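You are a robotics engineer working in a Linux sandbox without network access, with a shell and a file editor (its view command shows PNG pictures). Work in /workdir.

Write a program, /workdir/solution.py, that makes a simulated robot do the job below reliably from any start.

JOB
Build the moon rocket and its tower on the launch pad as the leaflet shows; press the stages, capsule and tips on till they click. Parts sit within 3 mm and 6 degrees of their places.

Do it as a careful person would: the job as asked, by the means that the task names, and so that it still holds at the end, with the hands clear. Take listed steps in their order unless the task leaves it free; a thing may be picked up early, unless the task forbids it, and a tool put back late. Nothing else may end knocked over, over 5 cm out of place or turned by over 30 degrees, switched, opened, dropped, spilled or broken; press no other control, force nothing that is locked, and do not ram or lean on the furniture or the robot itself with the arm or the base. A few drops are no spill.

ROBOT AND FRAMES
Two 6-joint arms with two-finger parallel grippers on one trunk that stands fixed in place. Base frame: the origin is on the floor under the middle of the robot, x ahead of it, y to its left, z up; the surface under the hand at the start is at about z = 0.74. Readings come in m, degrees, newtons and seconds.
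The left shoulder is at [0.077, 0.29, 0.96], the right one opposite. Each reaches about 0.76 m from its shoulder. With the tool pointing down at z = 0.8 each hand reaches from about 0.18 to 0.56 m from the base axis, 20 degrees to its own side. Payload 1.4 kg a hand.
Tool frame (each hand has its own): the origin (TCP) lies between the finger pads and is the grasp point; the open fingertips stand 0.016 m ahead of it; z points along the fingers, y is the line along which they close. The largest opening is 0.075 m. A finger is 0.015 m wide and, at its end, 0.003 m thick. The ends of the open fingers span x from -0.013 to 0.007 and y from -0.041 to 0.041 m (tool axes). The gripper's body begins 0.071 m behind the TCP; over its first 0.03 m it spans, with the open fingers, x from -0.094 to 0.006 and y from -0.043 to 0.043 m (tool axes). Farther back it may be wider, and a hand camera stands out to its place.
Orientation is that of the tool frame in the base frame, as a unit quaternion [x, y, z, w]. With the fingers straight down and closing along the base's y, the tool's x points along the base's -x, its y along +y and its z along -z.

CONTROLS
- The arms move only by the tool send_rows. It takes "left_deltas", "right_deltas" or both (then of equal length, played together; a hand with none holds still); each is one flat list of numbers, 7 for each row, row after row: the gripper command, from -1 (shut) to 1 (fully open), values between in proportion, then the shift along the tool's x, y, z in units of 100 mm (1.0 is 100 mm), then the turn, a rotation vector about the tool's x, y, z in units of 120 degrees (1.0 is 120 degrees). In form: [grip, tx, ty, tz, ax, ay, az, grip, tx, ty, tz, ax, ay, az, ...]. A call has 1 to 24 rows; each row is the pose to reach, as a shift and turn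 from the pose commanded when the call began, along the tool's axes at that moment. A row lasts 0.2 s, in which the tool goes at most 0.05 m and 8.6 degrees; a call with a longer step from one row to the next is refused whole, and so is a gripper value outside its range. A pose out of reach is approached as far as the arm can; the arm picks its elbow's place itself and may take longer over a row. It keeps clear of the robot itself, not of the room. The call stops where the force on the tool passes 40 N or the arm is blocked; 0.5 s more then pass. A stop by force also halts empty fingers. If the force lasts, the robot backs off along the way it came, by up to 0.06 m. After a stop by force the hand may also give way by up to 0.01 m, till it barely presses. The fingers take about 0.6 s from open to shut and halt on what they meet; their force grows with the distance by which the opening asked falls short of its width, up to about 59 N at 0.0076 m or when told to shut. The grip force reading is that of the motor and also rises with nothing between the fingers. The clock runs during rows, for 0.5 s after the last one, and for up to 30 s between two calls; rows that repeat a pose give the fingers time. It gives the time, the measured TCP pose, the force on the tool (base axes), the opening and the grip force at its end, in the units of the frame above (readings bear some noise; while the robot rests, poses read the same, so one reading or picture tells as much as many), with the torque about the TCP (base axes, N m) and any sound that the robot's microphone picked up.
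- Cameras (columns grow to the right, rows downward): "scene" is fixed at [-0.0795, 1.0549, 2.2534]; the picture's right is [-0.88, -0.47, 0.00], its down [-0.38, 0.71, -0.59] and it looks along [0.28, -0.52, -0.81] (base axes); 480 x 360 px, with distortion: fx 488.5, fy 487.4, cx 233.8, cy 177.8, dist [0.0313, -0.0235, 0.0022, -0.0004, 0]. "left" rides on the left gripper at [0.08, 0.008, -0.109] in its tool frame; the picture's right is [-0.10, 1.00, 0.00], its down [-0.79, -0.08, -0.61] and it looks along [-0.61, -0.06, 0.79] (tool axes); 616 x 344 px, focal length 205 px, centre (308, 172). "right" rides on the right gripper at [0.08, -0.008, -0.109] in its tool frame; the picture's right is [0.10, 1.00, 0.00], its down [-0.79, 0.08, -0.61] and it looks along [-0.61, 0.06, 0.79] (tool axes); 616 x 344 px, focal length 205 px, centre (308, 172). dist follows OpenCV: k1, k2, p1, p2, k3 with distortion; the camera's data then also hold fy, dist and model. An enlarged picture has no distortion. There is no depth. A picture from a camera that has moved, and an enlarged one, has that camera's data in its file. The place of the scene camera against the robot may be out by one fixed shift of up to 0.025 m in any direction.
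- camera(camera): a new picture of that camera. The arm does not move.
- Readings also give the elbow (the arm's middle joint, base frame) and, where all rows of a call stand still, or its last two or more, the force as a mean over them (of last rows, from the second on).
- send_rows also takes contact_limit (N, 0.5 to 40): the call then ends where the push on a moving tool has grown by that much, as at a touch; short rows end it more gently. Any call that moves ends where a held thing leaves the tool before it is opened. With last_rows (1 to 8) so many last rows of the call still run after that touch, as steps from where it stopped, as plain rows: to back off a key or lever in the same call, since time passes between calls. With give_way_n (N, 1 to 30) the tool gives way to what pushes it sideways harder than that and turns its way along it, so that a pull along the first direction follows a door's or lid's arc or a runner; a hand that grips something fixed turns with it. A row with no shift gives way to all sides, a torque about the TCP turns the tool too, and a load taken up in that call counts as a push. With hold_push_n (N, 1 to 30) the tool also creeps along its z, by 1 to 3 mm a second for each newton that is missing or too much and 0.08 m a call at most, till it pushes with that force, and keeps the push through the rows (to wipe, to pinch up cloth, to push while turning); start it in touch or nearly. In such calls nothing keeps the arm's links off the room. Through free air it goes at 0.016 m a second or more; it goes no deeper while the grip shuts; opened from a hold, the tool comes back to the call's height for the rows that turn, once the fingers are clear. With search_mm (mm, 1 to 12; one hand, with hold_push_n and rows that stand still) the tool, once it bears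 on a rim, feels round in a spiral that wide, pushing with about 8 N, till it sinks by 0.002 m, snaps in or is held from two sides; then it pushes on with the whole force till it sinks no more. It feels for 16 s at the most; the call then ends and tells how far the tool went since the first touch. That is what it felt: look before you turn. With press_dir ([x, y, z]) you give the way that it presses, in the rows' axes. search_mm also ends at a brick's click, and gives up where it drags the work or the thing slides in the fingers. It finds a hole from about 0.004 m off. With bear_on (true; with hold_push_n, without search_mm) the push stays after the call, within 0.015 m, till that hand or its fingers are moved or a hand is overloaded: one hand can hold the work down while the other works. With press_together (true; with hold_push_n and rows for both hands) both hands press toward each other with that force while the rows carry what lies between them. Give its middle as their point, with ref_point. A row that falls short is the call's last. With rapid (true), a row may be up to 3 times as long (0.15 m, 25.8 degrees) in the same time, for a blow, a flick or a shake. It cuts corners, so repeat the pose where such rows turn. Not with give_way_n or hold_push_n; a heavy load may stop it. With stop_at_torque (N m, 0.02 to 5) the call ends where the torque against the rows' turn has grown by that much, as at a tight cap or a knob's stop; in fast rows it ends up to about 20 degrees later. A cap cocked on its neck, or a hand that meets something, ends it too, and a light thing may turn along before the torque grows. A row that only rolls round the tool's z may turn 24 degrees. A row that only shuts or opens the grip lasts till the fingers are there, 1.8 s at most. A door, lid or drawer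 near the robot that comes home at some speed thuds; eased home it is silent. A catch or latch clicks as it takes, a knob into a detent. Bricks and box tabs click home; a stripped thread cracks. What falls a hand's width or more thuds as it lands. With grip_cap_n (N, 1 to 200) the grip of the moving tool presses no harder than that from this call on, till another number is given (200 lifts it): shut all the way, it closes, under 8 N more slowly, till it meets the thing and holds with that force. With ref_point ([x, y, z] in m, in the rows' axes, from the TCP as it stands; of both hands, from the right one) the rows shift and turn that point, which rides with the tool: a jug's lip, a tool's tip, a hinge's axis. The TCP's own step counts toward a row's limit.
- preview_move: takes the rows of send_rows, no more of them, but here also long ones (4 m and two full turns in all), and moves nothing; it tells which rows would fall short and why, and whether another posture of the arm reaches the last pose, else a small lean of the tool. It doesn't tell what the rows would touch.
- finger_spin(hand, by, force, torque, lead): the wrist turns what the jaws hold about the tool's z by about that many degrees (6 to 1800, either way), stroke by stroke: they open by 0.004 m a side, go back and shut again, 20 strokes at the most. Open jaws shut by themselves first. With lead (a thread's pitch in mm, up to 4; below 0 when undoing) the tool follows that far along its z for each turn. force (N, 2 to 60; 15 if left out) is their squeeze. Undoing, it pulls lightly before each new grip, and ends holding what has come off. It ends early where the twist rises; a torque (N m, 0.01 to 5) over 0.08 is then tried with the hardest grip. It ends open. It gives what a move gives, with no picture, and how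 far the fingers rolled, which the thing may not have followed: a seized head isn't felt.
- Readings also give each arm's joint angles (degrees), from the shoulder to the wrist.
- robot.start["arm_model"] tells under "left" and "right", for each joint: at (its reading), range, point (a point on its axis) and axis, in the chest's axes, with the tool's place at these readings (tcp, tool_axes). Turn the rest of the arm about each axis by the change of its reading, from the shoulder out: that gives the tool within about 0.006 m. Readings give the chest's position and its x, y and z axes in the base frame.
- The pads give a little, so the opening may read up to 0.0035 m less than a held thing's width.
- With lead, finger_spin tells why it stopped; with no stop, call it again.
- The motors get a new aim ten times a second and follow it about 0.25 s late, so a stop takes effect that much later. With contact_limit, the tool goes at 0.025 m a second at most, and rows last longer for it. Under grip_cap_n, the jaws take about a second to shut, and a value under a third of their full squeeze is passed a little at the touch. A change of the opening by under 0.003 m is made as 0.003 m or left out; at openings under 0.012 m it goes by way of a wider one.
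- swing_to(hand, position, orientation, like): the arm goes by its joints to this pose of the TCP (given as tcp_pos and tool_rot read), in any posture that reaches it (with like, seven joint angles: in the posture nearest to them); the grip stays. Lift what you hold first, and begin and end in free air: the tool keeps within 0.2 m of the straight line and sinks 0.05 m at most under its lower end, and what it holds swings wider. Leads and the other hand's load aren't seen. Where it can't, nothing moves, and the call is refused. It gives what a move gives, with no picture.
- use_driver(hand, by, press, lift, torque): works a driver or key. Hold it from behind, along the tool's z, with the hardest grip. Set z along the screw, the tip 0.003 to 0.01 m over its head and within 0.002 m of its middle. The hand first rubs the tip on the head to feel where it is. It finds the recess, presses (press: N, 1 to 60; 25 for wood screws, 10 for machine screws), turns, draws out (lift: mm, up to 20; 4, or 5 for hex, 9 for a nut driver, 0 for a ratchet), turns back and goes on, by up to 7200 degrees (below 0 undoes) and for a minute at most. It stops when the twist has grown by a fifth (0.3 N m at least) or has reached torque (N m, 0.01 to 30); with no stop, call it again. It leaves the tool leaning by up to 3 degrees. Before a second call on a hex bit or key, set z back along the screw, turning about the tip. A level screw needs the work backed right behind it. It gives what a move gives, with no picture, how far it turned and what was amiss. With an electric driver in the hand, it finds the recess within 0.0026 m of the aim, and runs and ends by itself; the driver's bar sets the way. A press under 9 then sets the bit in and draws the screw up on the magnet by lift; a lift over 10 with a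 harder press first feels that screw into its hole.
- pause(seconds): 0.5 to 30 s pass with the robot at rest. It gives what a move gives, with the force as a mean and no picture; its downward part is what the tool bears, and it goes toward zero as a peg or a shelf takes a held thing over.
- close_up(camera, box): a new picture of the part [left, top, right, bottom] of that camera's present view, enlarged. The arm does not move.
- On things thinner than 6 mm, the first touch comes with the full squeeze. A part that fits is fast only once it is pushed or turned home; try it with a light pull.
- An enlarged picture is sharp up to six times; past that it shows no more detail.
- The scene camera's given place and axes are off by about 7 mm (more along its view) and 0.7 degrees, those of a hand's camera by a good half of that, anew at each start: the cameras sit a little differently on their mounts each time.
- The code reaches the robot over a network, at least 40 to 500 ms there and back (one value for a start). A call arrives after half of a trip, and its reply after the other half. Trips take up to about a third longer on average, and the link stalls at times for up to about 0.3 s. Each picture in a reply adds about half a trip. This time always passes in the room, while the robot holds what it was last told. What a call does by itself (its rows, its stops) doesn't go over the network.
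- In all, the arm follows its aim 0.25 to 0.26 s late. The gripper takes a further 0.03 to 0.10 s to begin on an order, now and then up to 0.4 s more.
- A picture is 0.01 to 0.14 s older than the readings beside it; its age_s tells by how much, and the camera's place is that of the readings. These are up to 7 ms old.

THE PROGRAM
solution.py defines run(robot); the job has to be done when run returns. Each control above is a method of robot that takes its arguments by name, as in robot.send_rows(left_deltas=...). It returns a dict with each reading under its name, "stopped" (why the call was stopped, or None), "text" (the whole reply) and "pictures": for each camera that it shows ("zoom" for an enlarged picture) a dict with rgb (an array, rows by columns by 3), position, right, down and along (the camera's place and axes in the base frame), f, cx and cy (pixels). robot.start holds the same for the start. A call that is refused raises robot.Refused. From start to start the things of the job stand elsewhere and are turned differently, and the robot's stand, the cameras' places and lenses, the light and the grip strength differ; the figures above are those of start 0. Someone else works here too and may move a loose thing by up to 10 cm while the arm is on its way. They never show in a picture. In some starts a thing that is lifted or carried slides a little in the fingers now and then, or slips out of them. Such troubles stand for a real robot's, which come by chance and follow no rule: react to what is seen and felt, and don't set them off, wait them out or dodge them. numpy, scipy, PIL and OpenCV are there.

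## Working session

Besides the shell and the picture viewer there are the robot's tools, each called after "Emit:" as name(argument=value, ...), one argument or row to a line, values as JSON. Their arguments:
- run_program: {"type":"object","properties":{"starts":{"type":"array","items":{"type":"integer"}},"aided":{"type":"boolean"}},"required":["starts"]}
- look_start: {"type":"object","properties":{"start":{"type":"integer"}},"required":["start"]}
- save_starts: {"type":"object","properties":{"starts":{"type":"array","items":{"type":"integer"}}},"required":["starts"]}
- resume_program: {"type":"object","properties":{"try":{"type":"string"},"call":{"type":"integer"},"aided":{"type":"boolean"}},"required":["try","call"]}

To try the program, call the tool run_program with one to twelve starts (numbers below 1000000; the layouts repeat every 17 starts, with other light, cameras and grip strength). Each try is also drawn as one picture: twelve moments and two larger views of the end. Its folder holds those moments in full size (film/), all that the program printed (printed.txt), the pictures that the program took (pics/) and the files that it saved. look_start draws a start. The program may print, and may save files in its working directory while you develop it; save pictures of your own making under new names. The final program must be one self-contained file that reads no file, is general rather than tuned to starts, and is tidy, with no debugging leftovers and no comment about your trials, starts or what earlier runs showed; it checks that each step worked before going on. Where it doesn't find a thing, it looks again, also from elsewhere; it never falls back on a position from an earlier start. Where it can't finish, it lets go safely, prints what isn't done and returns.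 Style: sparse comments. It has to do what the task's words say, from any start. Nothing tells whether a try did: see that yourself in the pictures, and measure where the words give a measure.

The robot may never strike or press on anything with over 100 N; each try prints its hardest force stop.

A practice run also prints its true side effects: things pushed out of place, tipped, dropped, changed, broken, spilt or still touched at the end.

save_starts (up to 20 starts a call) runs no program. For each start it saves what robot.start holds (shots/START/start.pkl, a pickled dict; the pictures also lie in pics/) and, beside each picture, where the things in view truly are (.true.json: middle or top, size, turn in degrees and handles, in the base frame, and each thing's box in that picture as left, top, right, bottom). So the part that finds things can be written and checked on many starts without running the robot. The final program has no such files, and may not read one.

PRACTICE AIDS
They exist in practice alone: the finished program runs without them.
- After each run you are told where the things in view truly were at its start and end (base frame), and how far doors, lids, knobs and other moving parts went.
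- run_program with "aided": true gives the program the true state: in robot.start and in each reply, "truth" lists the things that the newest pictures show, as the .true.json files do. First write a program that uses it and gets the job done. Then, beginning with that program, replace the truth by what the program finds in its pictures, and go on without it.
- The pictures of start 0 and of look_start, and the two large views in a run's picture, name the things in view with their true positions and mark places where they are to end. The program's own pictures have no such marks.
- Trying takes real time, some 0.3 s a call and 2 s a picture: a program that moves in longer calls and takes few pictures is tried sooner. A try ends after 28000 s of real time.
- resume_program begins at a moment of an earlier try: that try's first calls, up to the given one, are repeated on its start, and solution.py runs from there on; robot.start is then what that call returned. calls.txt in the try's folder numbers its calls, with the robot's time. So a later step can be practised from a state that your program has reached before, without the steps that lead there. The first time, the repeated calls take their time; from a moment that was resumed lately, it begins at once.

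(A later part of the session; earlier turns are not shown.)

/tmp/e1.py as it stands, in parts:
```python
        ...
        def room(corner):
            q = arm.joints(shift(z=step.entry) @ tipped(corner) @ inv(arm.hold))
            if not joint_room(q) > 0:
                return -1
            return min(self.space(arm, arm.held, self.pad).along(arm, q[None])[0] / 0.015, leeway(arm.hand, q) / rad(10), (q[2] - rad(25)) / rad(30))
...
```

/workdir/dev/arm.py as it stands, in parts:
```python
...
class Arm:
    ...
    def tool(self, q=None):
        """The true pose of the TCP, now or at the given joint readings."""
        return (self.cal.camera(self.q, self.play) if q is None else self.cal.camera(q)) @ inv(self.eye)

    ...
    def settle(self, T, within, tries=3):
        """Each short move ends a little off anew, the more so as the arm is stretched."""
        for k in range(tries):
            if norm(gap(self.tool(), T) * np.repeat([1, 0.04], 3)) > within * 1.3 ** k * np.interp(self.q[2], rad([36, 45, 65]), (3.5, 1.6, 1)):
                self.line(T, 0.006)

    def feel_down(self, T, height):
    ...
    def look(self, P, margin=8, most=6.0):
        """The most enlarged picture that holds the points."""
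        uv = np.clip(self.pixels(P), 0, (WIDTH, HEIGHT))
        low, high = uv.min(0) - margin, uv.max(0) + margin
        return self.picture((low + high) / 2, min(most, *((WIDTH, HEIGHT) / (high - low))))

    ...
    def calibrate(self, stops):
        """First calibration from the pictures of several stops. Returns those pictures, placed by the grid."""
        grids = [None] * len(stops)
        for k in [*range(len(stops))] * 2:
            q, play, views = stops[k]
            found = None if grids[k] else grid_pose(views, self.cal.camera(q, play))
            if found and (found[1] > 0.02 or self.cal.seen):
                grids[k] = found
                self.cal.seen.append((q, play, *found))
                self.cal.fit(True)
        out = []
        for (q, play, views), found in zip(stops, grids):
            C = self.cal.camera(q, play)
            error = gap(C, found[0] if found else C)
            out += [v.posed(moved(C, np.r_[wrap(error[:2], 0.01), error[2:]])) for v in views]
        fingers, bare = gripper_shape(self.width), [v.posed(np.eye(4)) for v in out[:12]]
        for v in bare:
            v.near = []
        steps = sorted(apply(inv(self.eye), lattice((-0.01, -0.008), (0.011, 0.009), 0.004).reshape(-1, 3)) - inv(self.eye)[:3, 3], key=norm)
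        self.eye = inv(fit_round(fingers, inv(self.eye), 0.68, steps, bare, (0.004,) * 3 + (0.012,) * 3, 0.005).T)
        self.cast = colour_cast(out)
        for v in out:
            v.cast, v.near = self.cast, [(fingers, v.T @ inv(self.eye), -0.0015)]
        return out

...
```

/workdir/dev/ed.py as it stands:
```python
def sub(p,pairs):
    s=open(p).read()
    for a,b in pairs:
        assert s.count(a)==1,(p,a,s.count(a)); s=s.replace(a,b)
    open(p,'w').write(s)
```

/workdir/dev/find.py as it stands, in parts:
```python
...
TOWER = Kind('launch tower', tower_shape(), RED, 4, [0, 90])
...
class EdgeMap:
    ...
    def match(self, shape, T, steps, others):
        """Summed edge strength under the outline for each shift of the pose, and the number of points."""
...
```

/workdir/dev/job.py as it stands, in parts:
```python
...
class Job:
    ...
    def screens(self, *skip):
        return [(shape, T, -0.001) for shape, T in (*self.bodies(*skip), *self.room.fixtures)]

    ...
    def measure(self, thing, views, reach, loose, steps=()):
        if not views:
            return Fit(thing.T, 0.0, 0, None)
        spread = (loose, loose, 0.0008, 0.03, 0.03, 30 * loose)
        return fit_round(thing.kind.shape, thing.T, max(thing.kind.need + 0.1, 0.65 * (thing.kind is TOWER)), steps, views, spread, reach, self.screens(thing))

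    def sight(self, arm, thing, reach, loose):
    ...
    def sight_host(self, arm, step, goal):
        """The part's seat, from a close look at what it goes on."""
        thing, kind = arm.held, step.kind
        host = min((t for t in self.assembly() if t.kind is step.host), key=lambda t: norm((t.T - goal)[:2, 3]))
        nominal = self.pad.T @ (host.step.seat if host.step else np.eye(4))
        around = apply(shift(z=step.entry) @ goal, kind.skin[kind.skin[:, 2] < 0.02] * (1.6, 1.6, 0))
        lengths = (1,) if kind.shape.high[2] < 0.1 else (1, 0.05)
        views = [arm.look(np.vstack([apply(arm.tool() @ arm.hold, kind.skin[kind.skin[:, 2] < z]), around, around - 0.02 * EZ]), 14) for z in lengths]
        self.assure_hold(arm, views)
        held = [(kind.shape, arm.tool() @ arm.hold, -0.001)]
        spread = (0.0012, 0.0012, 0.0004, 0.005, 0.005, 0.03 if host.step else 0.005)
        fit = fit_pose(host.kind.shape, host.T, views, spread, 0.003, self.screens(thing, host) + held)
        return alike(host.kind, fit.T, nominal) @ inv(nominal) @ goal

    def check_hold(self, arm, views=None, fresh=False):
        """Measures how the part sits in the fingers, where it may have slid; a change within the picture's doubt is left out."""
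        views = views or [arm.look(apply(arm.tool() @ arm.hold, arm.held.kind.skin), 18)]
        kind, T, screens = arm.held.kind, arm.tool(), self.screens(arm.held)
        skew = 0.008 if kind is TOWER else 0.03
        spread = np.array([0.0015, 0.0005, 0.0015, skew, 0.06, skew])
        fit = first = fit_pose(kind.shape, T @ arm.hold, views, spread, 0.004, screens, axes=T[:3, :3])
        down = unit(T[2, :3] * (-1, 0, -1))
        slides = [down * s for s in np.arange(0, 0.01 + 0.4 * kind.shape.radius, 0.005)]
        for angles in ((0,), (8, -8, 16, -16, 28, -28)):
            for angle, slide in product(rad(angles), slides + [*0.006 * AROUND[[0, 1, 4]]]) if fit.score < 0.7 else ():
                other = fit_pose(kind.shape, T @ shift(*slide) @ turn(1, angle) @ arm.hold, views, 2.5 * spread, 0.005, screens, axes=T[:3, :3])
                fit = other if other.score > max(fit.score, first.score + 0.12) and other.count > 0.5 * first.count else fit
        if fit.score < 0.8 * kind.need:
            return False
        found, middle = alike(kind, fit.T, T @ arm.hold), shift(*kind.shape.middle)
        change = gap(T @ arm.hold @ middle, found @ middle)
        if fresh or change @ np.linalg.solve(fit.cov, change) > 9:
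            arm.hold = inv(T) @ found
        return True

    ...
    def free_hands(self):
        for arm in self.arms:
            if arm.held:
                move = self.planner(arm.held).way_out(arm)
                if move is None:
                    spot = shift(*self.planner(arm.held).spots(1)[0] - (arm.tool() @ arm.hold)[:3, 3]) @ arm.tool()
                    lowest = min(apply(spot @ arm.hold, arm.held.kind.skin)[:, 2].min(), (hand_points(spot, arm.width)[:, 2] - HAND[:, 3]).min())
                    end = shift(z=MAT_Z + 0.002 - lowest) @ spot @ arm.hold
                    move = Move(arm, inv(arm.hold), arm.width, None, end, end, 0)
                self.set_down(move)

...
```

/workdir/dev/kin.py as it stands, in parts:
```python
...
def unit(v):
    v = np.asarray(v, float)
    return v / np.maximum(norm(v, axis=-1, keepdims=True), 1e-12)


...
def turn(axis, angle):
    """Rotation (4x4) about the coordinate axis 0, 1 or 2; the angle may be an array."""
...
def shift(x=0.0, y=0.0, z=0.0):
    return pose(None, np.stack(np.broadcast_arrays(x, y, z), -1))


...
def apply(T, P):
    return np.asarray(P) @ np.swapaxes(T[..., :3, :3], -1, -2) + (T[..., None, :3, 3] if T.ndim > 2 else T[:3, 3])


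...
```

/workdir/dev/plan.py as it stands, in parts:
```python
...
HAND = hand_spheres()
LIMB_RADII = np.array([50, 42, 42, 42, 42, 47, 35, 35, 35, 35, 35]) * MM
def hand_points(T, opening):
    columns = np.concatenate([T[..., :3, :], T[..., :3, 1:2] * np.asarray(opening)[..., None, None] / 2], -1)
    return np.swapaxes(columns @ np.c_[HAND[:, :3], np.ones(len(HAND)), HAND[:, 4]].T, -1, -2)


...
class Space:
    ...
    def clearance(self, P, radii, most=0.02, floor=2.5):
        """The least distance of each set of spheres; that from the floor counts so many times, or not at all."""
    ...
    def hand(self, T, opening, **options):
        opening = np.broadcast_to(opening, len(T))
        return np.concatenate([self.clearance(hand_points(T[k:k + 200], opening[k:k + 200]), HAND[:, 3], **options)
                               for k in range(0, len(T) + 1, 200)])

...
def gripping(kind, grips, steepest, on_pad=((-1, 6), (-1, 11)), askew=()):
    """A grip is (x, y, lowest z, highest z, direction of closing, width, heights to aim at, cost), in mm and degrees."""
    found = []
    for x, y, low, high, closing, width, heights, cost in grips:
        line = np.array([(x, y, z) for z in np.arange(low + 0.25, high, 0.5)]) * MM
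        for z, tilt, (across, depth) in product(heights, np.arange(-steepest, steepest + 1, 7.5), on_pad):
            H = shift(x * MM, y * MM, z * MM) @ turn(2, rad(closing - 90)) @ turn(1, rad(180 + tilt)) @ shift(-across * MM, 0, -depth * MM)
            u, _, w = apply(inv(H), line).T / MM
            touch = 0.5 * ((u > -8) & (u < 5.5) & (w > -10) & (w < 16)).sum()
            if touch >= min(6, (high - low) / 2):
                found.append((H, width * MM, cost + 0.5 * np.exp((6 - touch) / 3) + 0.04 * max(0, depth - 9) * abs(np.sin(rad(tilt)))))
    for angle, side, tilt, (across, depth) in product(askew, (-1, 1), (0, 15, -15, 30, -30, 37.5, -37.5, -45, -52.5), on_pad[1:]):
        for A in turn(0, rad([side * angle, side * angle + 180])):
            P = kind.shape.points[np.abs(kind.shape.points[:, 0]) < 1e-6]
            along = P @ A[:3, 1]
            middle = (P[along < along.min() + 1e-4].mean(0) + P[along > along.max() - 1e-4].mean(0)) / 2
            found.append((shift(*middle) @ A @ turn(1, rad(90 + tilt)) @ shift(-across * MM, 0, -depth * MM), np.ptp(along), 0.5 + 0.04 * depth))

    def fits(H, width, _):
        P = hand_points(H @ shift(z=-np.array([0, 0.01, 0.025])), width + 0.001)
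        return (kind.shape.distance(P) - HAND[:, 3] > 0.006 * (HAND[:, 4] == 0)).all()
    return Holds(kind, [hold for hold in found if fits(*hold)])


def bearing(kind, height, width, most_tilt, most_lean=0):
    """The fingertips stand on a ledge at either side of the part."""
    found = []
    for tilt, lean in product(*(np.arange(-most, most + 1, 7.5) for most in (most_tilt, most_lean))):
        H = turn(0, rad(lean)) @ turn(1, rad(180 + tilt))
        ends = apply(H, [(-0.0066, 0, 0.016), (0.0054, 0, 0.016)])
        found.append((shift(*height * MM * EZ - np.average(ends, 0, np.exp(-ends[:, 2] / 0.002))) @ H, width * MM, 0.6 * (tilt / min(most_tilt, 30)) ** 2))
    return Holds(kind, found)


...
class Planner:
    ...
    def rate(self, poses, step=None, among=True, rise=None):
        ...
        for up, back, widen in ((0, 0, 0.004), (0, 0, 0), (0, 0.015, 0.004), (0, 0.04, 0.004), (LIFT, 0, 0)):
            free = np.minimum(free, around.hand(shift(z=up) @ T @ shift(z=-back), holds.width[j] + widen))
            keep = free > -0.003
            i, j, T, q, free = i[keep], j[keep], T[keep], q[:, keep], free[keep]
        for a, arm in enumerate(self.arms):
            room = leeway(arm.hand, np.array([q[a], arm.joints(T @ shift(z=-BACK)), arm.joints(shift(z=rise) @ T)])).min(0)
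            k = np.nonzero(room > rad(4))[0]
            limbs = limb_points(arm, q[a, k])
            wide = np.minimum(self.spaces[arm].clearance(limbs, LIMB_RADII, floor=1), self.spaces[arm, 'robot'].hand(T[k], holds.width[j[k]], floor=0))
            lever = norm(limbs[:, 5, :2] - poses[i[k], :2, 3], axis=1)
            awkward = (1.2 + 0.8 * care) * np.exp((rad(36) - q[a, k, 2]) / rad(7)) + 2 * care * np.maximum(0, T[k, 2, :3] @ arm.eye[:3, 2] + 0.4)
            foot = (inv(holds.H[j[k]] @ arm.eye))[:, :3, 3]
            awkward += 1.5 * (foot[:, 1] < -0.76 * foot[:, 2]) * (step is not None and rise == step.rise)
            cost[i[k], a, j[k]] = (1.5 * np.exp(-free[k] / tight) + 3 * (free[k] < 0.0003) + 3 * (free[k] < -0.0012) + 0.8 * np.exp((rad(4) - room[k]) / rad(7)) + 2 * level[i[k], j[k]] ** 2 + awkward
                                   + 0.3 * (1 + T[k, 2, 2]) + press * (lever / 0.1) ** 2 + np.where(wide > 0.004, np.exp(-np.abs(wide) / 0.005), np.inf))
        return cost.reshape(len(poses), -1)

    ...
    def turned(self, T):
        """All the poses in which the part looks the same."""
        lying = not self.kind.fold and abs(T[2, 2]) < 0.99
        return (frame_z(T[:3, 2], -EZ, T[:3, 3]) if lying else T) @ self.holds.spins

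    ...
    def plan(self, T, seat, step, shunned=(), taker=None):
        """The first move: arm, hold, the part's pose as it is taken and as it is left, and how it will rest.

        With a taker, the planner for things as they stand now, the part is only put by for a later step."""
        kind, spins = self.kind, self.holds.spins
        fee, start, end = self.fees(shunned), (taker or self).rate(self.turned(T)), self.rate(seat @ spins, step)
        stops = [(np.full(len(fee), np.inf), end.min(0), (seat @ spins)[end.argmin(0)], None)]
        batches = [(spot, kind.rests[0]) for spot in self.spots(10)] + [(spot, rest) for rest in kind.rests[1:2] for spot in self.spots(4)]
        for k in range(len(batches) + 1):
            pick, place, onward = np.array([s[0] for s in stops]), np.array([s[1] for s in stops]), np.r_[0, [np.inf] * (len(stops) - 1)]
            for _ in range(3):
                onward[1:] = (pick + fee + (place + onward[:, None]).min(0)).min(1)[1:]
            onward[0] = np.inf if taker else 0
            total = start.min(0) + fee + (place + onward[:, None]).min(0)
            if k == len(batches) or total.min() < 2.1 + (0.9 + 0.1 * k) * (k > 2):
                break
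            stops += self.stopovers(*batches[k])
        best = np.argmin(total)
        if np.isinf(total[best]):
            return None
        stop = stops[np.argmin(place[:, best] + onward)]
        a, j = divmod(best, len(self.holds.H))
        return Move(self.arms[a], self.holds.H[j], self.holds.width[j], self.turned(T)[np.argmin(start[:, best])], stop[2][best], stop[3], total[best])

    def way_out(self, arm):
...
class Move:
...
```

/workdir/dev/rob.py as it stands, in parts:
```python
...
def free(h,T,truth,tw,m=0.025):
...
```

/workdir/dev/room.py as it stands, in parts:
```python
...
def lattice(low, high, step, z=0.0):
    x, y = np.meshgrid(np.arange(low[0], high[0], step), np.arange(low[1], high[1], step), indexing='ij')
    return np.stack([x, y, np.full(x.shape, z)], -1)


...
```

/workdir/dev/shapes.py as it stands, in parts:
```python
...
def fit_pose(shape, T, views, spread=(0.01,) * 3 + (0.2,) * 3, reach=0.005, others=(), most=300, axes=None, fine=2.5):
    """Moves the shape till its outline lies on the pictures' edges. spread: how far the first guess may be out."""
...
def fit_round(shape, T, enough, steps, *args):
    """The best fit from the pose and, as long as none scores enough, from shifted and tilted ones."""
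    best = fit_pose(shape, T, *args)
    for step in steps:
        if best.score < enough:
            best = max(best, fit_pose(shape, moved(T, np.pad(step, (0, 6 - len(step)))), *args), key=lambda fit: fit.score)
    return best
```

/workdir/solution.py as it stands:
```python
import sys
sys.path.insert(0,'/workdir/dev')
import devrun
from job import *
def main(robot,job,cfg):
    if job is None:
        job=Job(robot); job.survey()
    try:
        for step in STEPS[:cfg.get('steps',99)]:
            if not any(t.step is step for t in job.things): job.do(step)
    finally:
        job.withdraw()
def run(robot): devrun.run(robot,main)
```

```bash
cd /workdir/dev; sed -n 1,152p shapes.py; cat room.py
```

```text
from vis import *
from scipy.spatial import ConvexHull
from scipy.stats import theilslopes


class Shape:
    """A rigid body made of turned and flat-faced pieces, given in millimetres."""

    def __init__(self):
        self.solids, self.cones, self.rows, self.holes = [], [], [], []

    def line(self, a, b, n1, n2=None, step=2.0):
        a, b = np.array(a, float), np.array(b, float)
        k = max(1, int(round(norm(b - a) / step)))
        P = a + (b - a) * (np.arange(k)[:, None] + 0.5) / k
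        self.rows.append(np.c_[P * MM, np.tile(np.r_[unit(b - a), unit(n1), unit(n1 if n2 is None else n2), 0], (k, 1))])
        return self

    def circle(self, r, z, n1, n2=None, at=(0, 0), keep=None, faint=False):
        """n1 and n2 are the (outward, upward) normals of the faces that meet in it; a faint one shows only as a contour."""
        a = np.linspace(0, 2 * np.pi, max(16, int(np.pi * r)), endpoint=False) + 0.05
        out = np.c_[np.cos(a), np.sin(a), 0 * a]
        P = out * r + (*at, z)
        rows = np.c_[P * MM, np.cross(EZ, out), unit(out * n1[0] + EZ * n1[1]), unit(out * (n2 or n1)[0] + EZ * (n2 or n1)[1]), 0 * a + faint]
        self.rows.append(rows if keep is None else rows[keep(P)])
        return self

    def solid(self, points):
        planes = np.unique(np.round(ConvexHull(np.array(points, float) * MM).equations, 6), axis=0)
        self.solids.append((planes, np.array(points, float) * MM))
        return self

    def lathe(self, profile, at=(0, 0), smooth=25, keep=None):
        """The profile runs from the bottom to the top as (radius, height) pairs."""
        p = np.array([(0, profile[0][1]), *profile, (0, profile[-1][1])], float)
        d = unit(np.diff(p, axis=0))
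        n = np.c_[d[:, 1], -d[:, 0]]
        ring = np.c_[np.cos(np.arange(12) * np.pi / 6), np.sin(np.arange(12) * np.pi / 6)]
        piece = []
        for i in range(1, len(p) - 1):
            self.circle(*p[i], tuple(n[i - 1]), tuple(n[i]), at, keep, d[i - 1] @ d[i] > np.cos(rad(smooth)))
            if p[i + 1, 1] > p[i, 1]:
                self.cones.append(np.r_[at, p[i], p[i + 1]] * MM)
            piece.append(np.c_[ring * p[i, 0] + at, np.full(12, p[i, 1])])
            if i == len(p) - 2 or d[i - 1, 0] * d[i, 1] - d[i - 1, 1] * d[i, 0] < -1e-6:
                if np.ptp(np.vstack(piece)[:, 2]) > 0:
                    self.solid(np.vstack(piece))
                piece = piece[-1:]
        return self

    def prism(self, outline, axis, low, high, edges=True):
        """A convex outline, counter-clockwise about the given coordinate axis, drawn out along it."""
        ends = [np.roll(np.c_[np.full(len(outline), c), outline], axis, 1) for c in (low, high)]
        e = np.eye(3)[axis]
        side = unit(np.cross(np.roll(ends[0], -1, 0) - ends[0], e))
        for i in range(len(outline) if edges else 0):
            self.line(ends[0][i], ends[1][i], side[i - 1], side[i])
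            for V, n in zip(ends, (-e, e)):
                self.line(V[i], V[(i + 1) % len(V)], side[i], n)
        return self.solid(np.vstack(ends))

    def box(self, x0, x1, y0, y1, z0, z1, edges=True):
        return self.prism([(x0, y0), (x1, y0), (x1, y1), (x0, y1)], 2, z0, z1, edges)

    def hole(self, r, top, at=(0, 0)):
        self.holes.append(np.r_[at, r] * MM)
        return self.circle(r, top, (0, 1), at=at).circle(r, 0, (0, -1), at=at)

    def loop(self, corners, z, n=EZ):
        for a, b in zip(corners, corners[1:] + corners[:1]):
            self.line((*a, z), (*b, z), n)
        return self

    def done(self):
        self.edges = np.vstack(self.rows) if self.rows else np.zeros((0, 13))
        self.cones = np.array(self.cones).reshape(-1, 6)
        self.planes = np.vstack([s[0] for s in self.solids]).astype(np.float32)
        self.first = np.cumsum([0] + [len(s[0]) for s in self.solids[:-1]])
        self.points = np.vstack([s[1] for s in self.solids])
        self.low, self.high = self.points.min(0), self.points.max(0)
        self.middle = (self.low + self.high) / 2
        self.radius = norm(self.points - self.middle, axis=1).max()
        return self

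    def distance(self, P):
        """A lower bound of each point's distance from the body; below 0 inside."""
        d = np.asarray(P, np.float32) @ self.planes[:, :3].T + self.planes[:, 3]
        d = np.maximum.reduceat(d, self.first, axis=-1).min(-1)
        for x, y, r in self.holes:
            d = np.maximum(d, r - np.hypot(P[..., 0] - x, P[..., 1] - y))
        return d

    def hides(self, P, eye, slack=0.0004):
        """Which of the points lie behind the body as seen from the eye; all in the body's frame."""
        out = np.zeros(len(P), bool)
        d = P - eye
        t = np.clip((d @ (self.middle - eye)) / (d * d).sum(1), 0, 1)
        near = norm(eye + d * t[:, None] - self.middle, axis=1) < self.radius + max(0, -slack)
        if near.any():
            a = P[near].astype(np.float32) @ self.planes[:, :3].T + (self.planes[:, 3] + np.float32(slack))
            b = self.planes[:, :3] @ eye.astype(np.float32) + (self.planes[:, 3] + np.float32(slack))
            with np.errstate(divide='ignore', invalid='ignore'):
                t = a / (a - b)
            enter = np.maximum.reduceat(np.where(a > 0, np.where(b > 0, 2, t), 0), self.first, axis=1)
            leave = np.minimum.reduceat(np.where((b > 0) & (a <= 0), t, 1), self.first, axis=1)
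            out[near] = (enter < leave).any(1)
        return out

    def outline(self, eye):
        """Points and directions of the edges and contours that face the eye."""
        E = self.edges
        to_eye = unit(eye - E[:, :3])
        one, two = (E[:, 6:9] * to_eye).sum(1), (E[:, 9:12] * to_eye).sum(1)
        facing = np.where(E[:, 12], one * two < 0, np.maximum(one, two) > 0.03)
        P, D = [E[facing, :3]], [E[facing, 3:6]]
        for x, y, r0, z0, r1, z1 in self.cones:
            c = (r0 + (r1 - r0) * (eye[2] - z0) / (z1 - z0)) / np.hypot(eye[0] - x, eye[1] - y)
            if abs(c) < 0.98:
                k = max(1, int(np.hypot(z1 - z0, r1 - r0) / 0.0015))
                for a in np.arctan2(eye[1] - y, eye[0] - x) + np.array([-1, 1]) * np.arccos(c):
                    A, B = (np.array([x + r * np.cos(a), y + r * np.sin(a), z]) for r, z in ((r0, z0), (r1, z1)))
                    P.append(A + (B - A) * (np.arange(k)[:, None] + 0.5) / k)
                    D.append(np.tile(unit(B - A), (k, 1)))
        return np.vstack(P), np.vstack(D)


class Group:
    """Shapes that move as one; their poses are given in the group's frame."""

    def __init__(self, members, middle):
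        self.members, self.middle = members, middle

    def outline(self, eye):
        lines = [(T, *shape.outline(apply(inv(T), eye))) for shape, T in self.members]
        return np.vstack([apply(T, P) for T, P, _ in lines]), np.vstack([D @ T[:3, :3].T for T, _, D in lines])

    def hides(self, P, eye):
        return np.any([shape.hides(apply(inv(T), P), apply(inv(T), eye)) for shape, T in self.members], 0)


def visible_outline(shape, T, view, others=(), most=400):
    eye = view.T[:3, 3]
    P, D = shape.outline(apply(inv(T), eye))
    W = apply(T, P)
    uv = view.project(W)
    keep = np.nonzero((uv > 3).all(1) & (uv < (view.w - 4, view.h - 4)).all(1) & ((W - eye) @ view.T[:3, 2] > 0.02))[0]
    keep = keep[np.linspace(0, len(keep) - 1, min(len(keep), 2 * most)).astype(int)]
    keep = keep[~shape.hides(P[keep], apply(inv(T), eye))]
    for other, To, *slack in (*others, *view.near):
        keep = keep[~other.hides(apply(inv(To), W[keep]), apply(inv(To), eye), *slack)]
    keep = keep[np.linspace(0, len(keep) - 1, min(len(keep), most)).astype(int)]
    return P[keep], D[keep]
from parts import *

MAT_SIZE = np.array([0.32, 0.8])
MAT = Shape().box(0, 320, 0, 800, -8, 0).done()
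CARD = Shape().box(0, 1, -210, 210, 0, 297).done()
LEAFLET = Shape().prism([(0, -6), (272, 138), (272, 156), (0, 260)], 1, -214, 214, False).done()
WALL = Shape().box(0, 1200, -100, 0, -100, 800, False).done()
NONE, GROUND, GREY, DARK, RED, GOLD = range(6)


def lattice(low, high, step, z=0.0):
    x, y = np.meshgrid(np.arange(low[0], high[0], step), np.arange(low[1], high[1], step), indexing='ij')
    return np.stack([x, y, np.full(x.shape, z)], -1)


def clear_of_fingers(view):
    image = np.ones((view.h, view.w), np.uint8)
    for shape, T, _ in view.near:
        view.paint(image, shape, T, 0, max(3, int(view.f / 100)))
    return image


def cloth_mask(view, rim=0):
    red, blue = np.moveaxis(chroma(view.rgb) - view.cast, -1, 0)
    mask = cv2.morphologyEx(np.uint8((blue - red > 0.55) & (blue > 0.15)), cv2.MORPH_OPEN, np.ones((7, 7)))
    if mask.any():
        cv2.fillConvexPoly(mask, cv2.convexHull(cv2.findNonZero(cv2.dilate(mask, np.ones((2 * rim + 1,) * 2)))), 1)
    return mask


def mat_corner(views):
    """The mat's near right corner, to the nearest grid line."""
    P = lattice((0.1, -0.6), (0.9, 0.8), 0.005, MAT_Z)
    votes = sum(v.sample((2 * green_mask(v.rgb) - 1) * clear_of_fingers(v), P) for v in views)
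    total = cv2.integral(np.tanh(votes / 2))
    i, j = np.rint(MAT_SIZE / 0.005).astype(int)
    boxes = total[i:, j:] - total[:-i, j:] - total[i:, :-j] + total[:-i, :-j]
    corner = P[np.unravel_index(np.argmax(boxes), boxes.shape)]
    fit = fit_pose(MAT, shift(*corner), views, (0.01, 0.01) + (1e-5,) * 4, 0.012)
    return np.round(fit.T[:2, 3], 2)


class Room:
    """The mat, the table under it and the leaflet behind it."""

    def __init__(self, corner):
        self.low, self.high = corner, corner + MAT_SIZE
        self.table = corner - (0.06, 0.29), self.high + (0.3, 0.2)
        self.leaflet = []
        self.fixtures = [(MAT_PEGS, shift(*corner, MAT_Z)), (WALL, shift(0, corner[1] - 0.325, TABLE_Z))]

    def inset(self, P, box=None):
        low, high = box or (self.low, self.high)
        return np.minimum(*(np.minimum(P[..., k] - low[k], high[k] - P[..., k]) for k in (0, 1)))

    def floor(self, P, margin=0.0):
        return np.where(self.inset(P) > -margin, MAT_Z, TABLE_Z)

    def labels(self, view, known=()):
        """For each pixel: bare ground, the colour of what hides it, or nothing to go by."""
        small = view.on_plane(np.moveaxis(np.mgrid[1.5:view.h:4, 1.5:view.w:4][::-1], 0, -1), MAT_Z)
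        mat, table = (cv2.resize(self.inset(small, box).clip(-1, 1), (view.w, view.h)) for box in (None, self.table))
        free = clear_of_fingers(view) * (table > 0)
        for shape, T in (*self.leaflet, *known):
            view.paint(free, shape, T, 0, 2)
        light = cv2.GaussianBlur(view.rgb, (0, 0), 1.2).max(2)
        red, blue = np.moveaxis(chroma(view.rgb) - view.cast * (light[..., None] < 245), -1, 0)
        free[cloth_mask(view, 7) > 0] = 0
        green = (red < -0.19) & (mat > -0.006)
        wood = blue[(free > 0) & (mat < -0.01)]
        pale = min(np.percentile(wood, 60), -0.2) if len(wood) > 2000 else -0.36
        wood = (blue < np.where(light < 245, 0.6 * pale - 0.025, -0.1)) & (red > -0.06) & (mat < 0.006)
        levels = [np.percentile(light[m], 60) if m.sum() > 1000 else usual for m, usual in ((green & (free > 0), 110), (wood & (free > 0), 190))]
        dark = light < np.where(mat > 0, 0.5 * levels[0], 0.42 * levels[1])
        out = np.select([(red > 0.5) & (light > 35), (blue < -0.68) & (light > 35), dark, green | wood], [RED, GOLD, DARK, GROUND], GREY)
        return (out * free).astype(np.uint8)

    def find_leaflet(self, views):
        """It stands where no picture shows the table; it leans back from the front edge of that patch."""
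        P = lattice((self.high[0] - 0.03, self.low[1] - 0.15), self.high + (0.22, 0), 0.004, TABLE_Z)
        seen = np.array([v.sample(self.labels(v), P) for v in views])
        covered = (seen > GROUND).sum(0) > 3 * (seen == GROUND).sum(0)
        covered = cv2.morphologyEx(covered.astype(np.uint8), cv2.MORPH_CLOSE, np.ones((3, 3)))
        count, parts, stats, _ = cv2.connectedComponentsWithStats(cv2.morphologyEx(covered, cv2.MORPH_OPEN, np.ones((5, 25))))
        if count < 2:
            return
        patch = parts == 1 + np.argmax(stats[1:, cv2.CC_STAT_AREA])
        columns = np.nonzero(patch.any(0))[0]
        x, y = P[patch.argmax(0)[columns], columns, :2].T
        slope, base = theilslopes(x, y, method='joint')[:2]
        y = y[np.abs(x - base - slope * y) < 0.012]
        middle = (y.min() + y.max()) / 2
        lean = shift(z=0.007) @ turn(1, rad(29))
        T = shift(base + slope * middle - 0.009, middle, TABLE_Z) @ turn(2, -np.arctan(slope)) @ lean
        self.leaflet = [(LEAFLET, fit_pose(CARD, T, views, (0.006, 0.02, 1e-5, 1e-5, 1e-5, 0.03), 0.02).T @ inv(lean))]

    def find_cloth(self, views):
        P = lattice((self.low[0], self.high[1]), self.high + 0.3, 0.01, TABLE_Z + 0.015)
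        seen = np.array([v.sample((1 + cloth_mask(v)) * clear_of_fingers(v), P) for v in views])
        patch = P[(seen == 2).sum(0) > 0.4 * (seen > 0).sum(0) + 0.5, :2] / MM
        if len(patch) > 20:
            pile = Shape().solid([(*p + rim, z) for p in patch for rim in square(0, 0, 10) for z in (0, 40)])
            self.fixtures.append((pile.done(), shift(z=TABLE_Z)))


def colour_cast(views):
    """How far the camera shows the mat off its usual colour."""
    return np.median(np.vstack([chroma(v.rgb)[green_mask(v.rgb)][::20] for v in views]), 0) - (-0.31, -0.16)
```

```bash
cd /workdir/dev; cat > build.py <<'E'
"""Joins the modules into one file: build.py OUT"""
import ast,re,sys,collections
PARTS=[('kin','Poses and the arms\' kinematics'),('vis','Pictures and the grid on the mat'),('shapes','Shapes, and fitting them to edges'),('parts','The kit, in mm'),
       ('room','The table'),('find','Finding the parts'),('arm','Driving an arm'),('plan','Planning holds and ways'),('job','Building')]
HEAD='''"""Builds the moon rocket and its tower on the launch pad.

The hand cameras are calibrated on the mat's grid and the parts are found by fitting their outlines. Each part is taken
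to its seat, by way of a free spot on the mat where one hold does not reach, pressed on till it clicks, and checked.
"""
import copy
from contextlib import contextmanager
from functools import lru_cache, reduce
from itertools import product

import cv2
import numpy as np
from scipy.spatial import ConvexHull
from scipy.spatial.transform import Rotation as Rot
from scipy.stats import theilslopes
'''
text=HEAD
for name,title in PARTS:
    lines=open('/workdir/dev/%s.py'%name).read().split('\n')
    for l in lines:
        if re.match(r'(import|from) ',l) and 'import *' not in l: assert l+'\n' in HEAD,l
    text+='\n\n# ---- %s ----\n\n'%title+'\n'.join(l for l in lines if not re.match(r'(import|from) ',l)).strip('\n')+'\n'
tree=ast.parse(text); names=[]
for n in tree.body:
    if isinstance(n,(ast.FunctionDef,ast.ClassDef)): names.append(n.name)
    if isinstance(n,ast.Assign): names+=[x.id for t in n.targets for x in ast.walk(t) if isinstance(x,ast.Name)]
print('twice:',[k for k,v in collections.Counter(names).items() if v>1])
used=collections.Counter(re.findall(r'[A-Za-z_]\w*',text))
defs=names+[f.name for c in tree.body if isinstance(c,ast.ClassDef) for f in c.body if isinstance(f,ast.FunctionDef)]
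print('unused:',[k for k in defs if used[k]<2 and k!='run'])
print('attrs set only:',[k for k in set(re.findall(r'self\.(\w+)',text)) if len(re.findall(r'\.%s\b'%k,text))<2 and k not in defs and k not in('MEAN','NOISE')])
print('longest line',max(map(len,text.split('\n'))),'lines',text.count('\n'),'over 140:',sum(len(l)>140 for l in text.split('\n')))
open(sys.argv[1],'w').write(text)
E
python3 build.py /tmp/final.py; cd /tmp; time python3 -c "import final; print(len(final.STEPS))"; awk 'length>140{print FILENAME":"FNR": "length}' /workdir/dev/{kin,vis,shapes,parts,room,find,arm,plan,job}.py
```

```text
twice: []
unused: []
attrs set only: []
longest line 199 lines 2178 over 140: 15
15
/workdir/dev/shapes.py:24: 142
/workdir/dev/room.py:73: 145
/workdir/dev/arm.py:139: 144
/workdir/dev/arm.py:226: 141
/workdir/dev/plan.py:128: 145
/workdir/dev/plan.py:142: 155
/workdir/dev/plan.py:192: 151
/workdir/dev/plan.py:194: 145
/workdir/dev/plan.py:197: 199
/workdir/dev/plan.py:198: 153
/workdir/dev/plan.py:280: 151
/workdir/dev/job.py:169: 159
/workdir/dev/job.py:199: 150
/workdir/dev/job.py:217: 144
/workdir/dev/job.py:336: 145
real	0m2.786s
user	0m2.651s
sys	0m0.303s
```

```bash
cd /workdir/dev; cat > e52.py <<'E'
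from ed import sub
sub('shapes.py',[("""        rows = np.c_[P * MM, np.cross(EZ, out), unit(out * n1[0] + EZ * n1[1]), unit(out * (n2 or n1)[0] + EZ * (n2 or n1)[1]), 0 * a + faint]
""","""        normals = np.hstack([unit(out * n[0] + EZ * n[1]) for n in (n1, n2 or n1)])
        rows = np.c_[P * MM, np.cross(EZ, out), normals, 0 * a + faint]
""")])
sub('room.py',[("""        levels = [np.percentile(light[m], 60) if m.sum() > 1000 else usual for m, usual in ((green & (free > 0), 110), (wood & (free > 0), 190))]
""","""        grounds = (green & (free > 0), 110), (wood & (free > 0), 190)
        levels = [np.percentile(light[m], 60) if m.sum() > 1000 else usual for m, usual in grounds]
""")])
sub('arm.py',[("""        for k in range(tries):
            if norm(gap(self.tool(), T) * np.repeat([1, 0.04], 3)) > within * 1.3 ** k * np.interp(self.q[2], rad([36, 45, 65]), (3.5, 1.6, 1)):
""","""        for k in range(tries):
            allowed = within * 1.3 ** k * np.interp(self.q[2], rad([36, 45, 65]), (3.5, 1.6, 1))
            if norm(gap(self.tool(), T) * np.repeat([1, 0.04], 3)) > allowed:
"""),
("""        steps = sorted(apply(inv(self.eye), lattice((-0.01, -0.008), (0.011, 0.009), 0.004).reshape(-1, 3)) - inv(self.eye)[:3, 3], key=norm)
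""","""        steps = sorted(lattice((-0.01, -0.008), (0.011, 0.009), 0.004).reshape(-1, 3) @ self.eye[:3, :3], key=norm)
""")])
sub('plan.py',[("""                found.append((H, width * MM, cost + 0.5 * np.exp((6 - touch) / 3) + 0.04 * max(0, depth - 9) * abs(np.sin(rad(tilt)))))
""","""                found.append((H, width * MM, cost + 0.5 * np.exp((6 - touch) / 3) + 0.04 * max(0, depth - 9) * abs(np.sin(rad(tilt)))))
"""),
("""            found.append((shift(*middle) @ A @ turn(1, rad(90 + tilt)) @ shift(-across * MM, 0, -depth * MM), np.ptp(along), 0.5 + 0.04 * depth))
""","""            H = shift(*middle) @ A @ turn(1, rad(90 + tilt)) @ shift(-across * MM, 0, -depth * MM)
            found.append((H, np.ptp(along), 0.5 + 0.04 * depth))
"""),
("""        found.append((shift(*height * MM * EZ - np.average(ends, 0, np.exp(-ends[:, 2] / 0.002))) @ H, width * MM, 0.6 * (tilt / min(most_tilt, 30)) ** 2))
""","""        lowest = np.average(ends, 0, np.exp(-ends[:, 2] / 0.002))
        found.append((shift(*height * MM * EZ - lowest) @ H, width * MM, 0.6 * (tilt / min(most_tilt, 30)) ** 2))
"""),
("""            wide = np.minimum(self.spaces[arm].clearance(limbs, LIMB_RADII, floor=1), self.spaces[arm, 'robot'].hand(T[k], holds.width[j[k]], floor=0))
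""","""            wide = np.minimum(self.spaces[arm].clearance(limbs, LIMB_RADII, floor=1),
                              self.spaces[arm, 'robot'].hand(T[k], holds.width[j[k]], floor=0))
"""),
("""            awkward = (1.2 + 0.8 * care) * np.exp((rad(36) - q[a, k, 2]) / rad(7)) + 2 * care * np.maximum(0, T[k, 2, :3] @ arm.eye[:3, 2] + 0.4)
            foot = (inv(holds.H[j[k]] @ arm.eye))[:, :3, 3]
            awkward += 1.5 * (foot[:, 1] < -0.76 * foot[:, 2]) * (step is not None and rise == step.rise)
            cost[i[k], a, j[k]] = (1.5 * np.exp(-free[k] / tight) + 3 * (free[k] < 0.0003) + 3 * (free[k] < -0.0012) + 0.8 * np.exp((rad(4) - room[k]) / rad(7)) + 2 * level[i[k], j[k]] ** 2 + awkward
                                   + 0.3 * (1 + T[k, 2, 2]) + press * (lever / 0.1) ** 2 + np.where(wide > 0.004, np.exp(-np.abs(wide) / 0.005), np.inf))
""","""            foot = inv(holds.H[j[k]] @ arm.eye)[:, :3, 3]
            cramped = 1.5 * np.exp(-free[k] / tight) + 3 * (free[k] < 0.0003) + 3 * (free[k] < -0.0012)
            cramped += np.where(wide > 0.004, np.exp(-np.abs(wide) / 0.005), np.inf)
            strained = (1.2 + 0.8 * care) * np.exp((rad(36) - q[a, k, 2]) / rad(7)) + 0.8 * np.exp((rad(4) - room[k]) / rad(7))
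            slanted = 2 * level[i[k], j[k]] ** 2 + 0.3 * (1 + T[k, 2, 2]) + press * (lever / 0.1) ** 2
            blind = 2 * care * np.maximum(0, T[k, 2, :3] @ arm.eye[:3, 2] + 0.4)
            blind += 1.5 * (foot[:, 1] < -0.76 * foot[:, 2]) * (step is not None and rise == step.rise)
            cost[i[k], a, j[k]] = cramped + strained + slanted + blind
"""),
("""        return Move(self.arms[a], self.holds.H[j], self.holds.width[j], self.turned(T)[np.argmin(start[:, best])], stop[2][best], stop[3], total[best])
""","""        taken = self.turned(T)[np.argmin(start[:, best])]
        return Move(self.arms[a], self.holds.H[j], self.holds.width[j], taken, stop[2][best], stop[3], total[best])
""")])
sub('job.py',[("""        return fit_round(thing.kind.shape, thing.T, max(thing.kind.need + 0.1, 0.65 * (thing.kind is TOWER)), steps, views, spread, reach, self.screens(thing))
""","""        enough = 0.65 if thing.kind is TOWER else thing.kind.need + 0.1
        return fit_round(thing.kind.shape, thing.T, enough, steps, views, spread, reach, self.screens(thing))
"""),
("""        lengths = (1,) if kind.shape.high[2] < 0.1 else (1, 0.05)
        views = [arm.look(np.vstack([apply(arm.tool() @ arm.hold, kind.skin[kind.skin[:, 2] < z]), around, around - 0.02 * EZ]), 14) for z in lengths]
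""","""        shown = [kind.skin] if kind.shape.high[2] < 0.1 else [kind.skin, kind.skin[kind.skin[:, 2] < 0.05]]
        views = [arm.look(np.vstack([apply(arm.tool() @ arm.hold, P), around, around - 0.02 * EZ]), 14) for P in shown]
"""),
("""                other = fit_pose(kind.shape, T @ shift(*slide) @ turn(1, angle) @ arm.hold, views, 2.5 * spread, 0.005, screens, axes=T[:3, :3])
""","""                guess = T @ shift(*slide) @ turn(1, angle) @ arm.hold
                other = fit_pose(kind.shape, guess, views, 2.5 * spread, 0.005, screens, axes=T[:3, :3])
"""),
("""                    lowest = min(apply(spot @ arm.hold, arm.held.kind.skin)[:, 2].min(), (hand_points(spot, arm.width)[:, 2] - HAND[:, 3]).min())
""","""                    lowest = min(*apply(spot @ arm.hold, arm.held.kind.skin)[:, 2], *hand_points(spot, arm.width)[:, 2] - HAND[:, 3])
""")])
E
python3 e52.py && python3 build.py /tmp/final.py && python3 - <<'E'
import sys; sys.path.insert(0,'/workdir/dev')
from job import *
e=MOUNT['left']; P=lattice((-0.01, -0.008), (0.011, 0.009), 0.004).reshape(-1, 3)
print(np.abs(apply(inv(e),P)-inv(e)[:3,3]-P@e[:3,:3]).max())
E
python3 smoke.py 4 1 0.02 2>&1 | tail -4 | cut -c1-200
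```

```text
twice: []
unused: []
attrs set only: []
longest line 139 lines 2190 over 140: 0
1.3877787807814457e-17
the capsule is not where it was; trying again
the capsule is not where it was; trying again
The rocket and its tower stand on the pad.
909 calls 105s
```

```bash
cd /workdir; cp /tmp/final.py solution.py; cp /tmp/final.py dev/final_v1.py; grep -n "^import\|^from\|open(\|print(" solution.py
```

```text
6:import copy
7:from contextlib import contextmanager
8:from functools import lru_cache, reduce
9:from itertools import product
11:import cv2
12:import numpy as np
13:from scipy.spatial import ConvexHull
14:from scipy.spatial.transform import Rotation as Rot
15:from scipy.stats import theilslopes
2167:                print('%s; trying again' % why)
2176:                print(why)
2186:        print('Stopping: %s.' % why)
2190:    print('Not put on: %s.' % ', '.join(undone) if undone else 'The rocket and its tower stand on the pad.')
```

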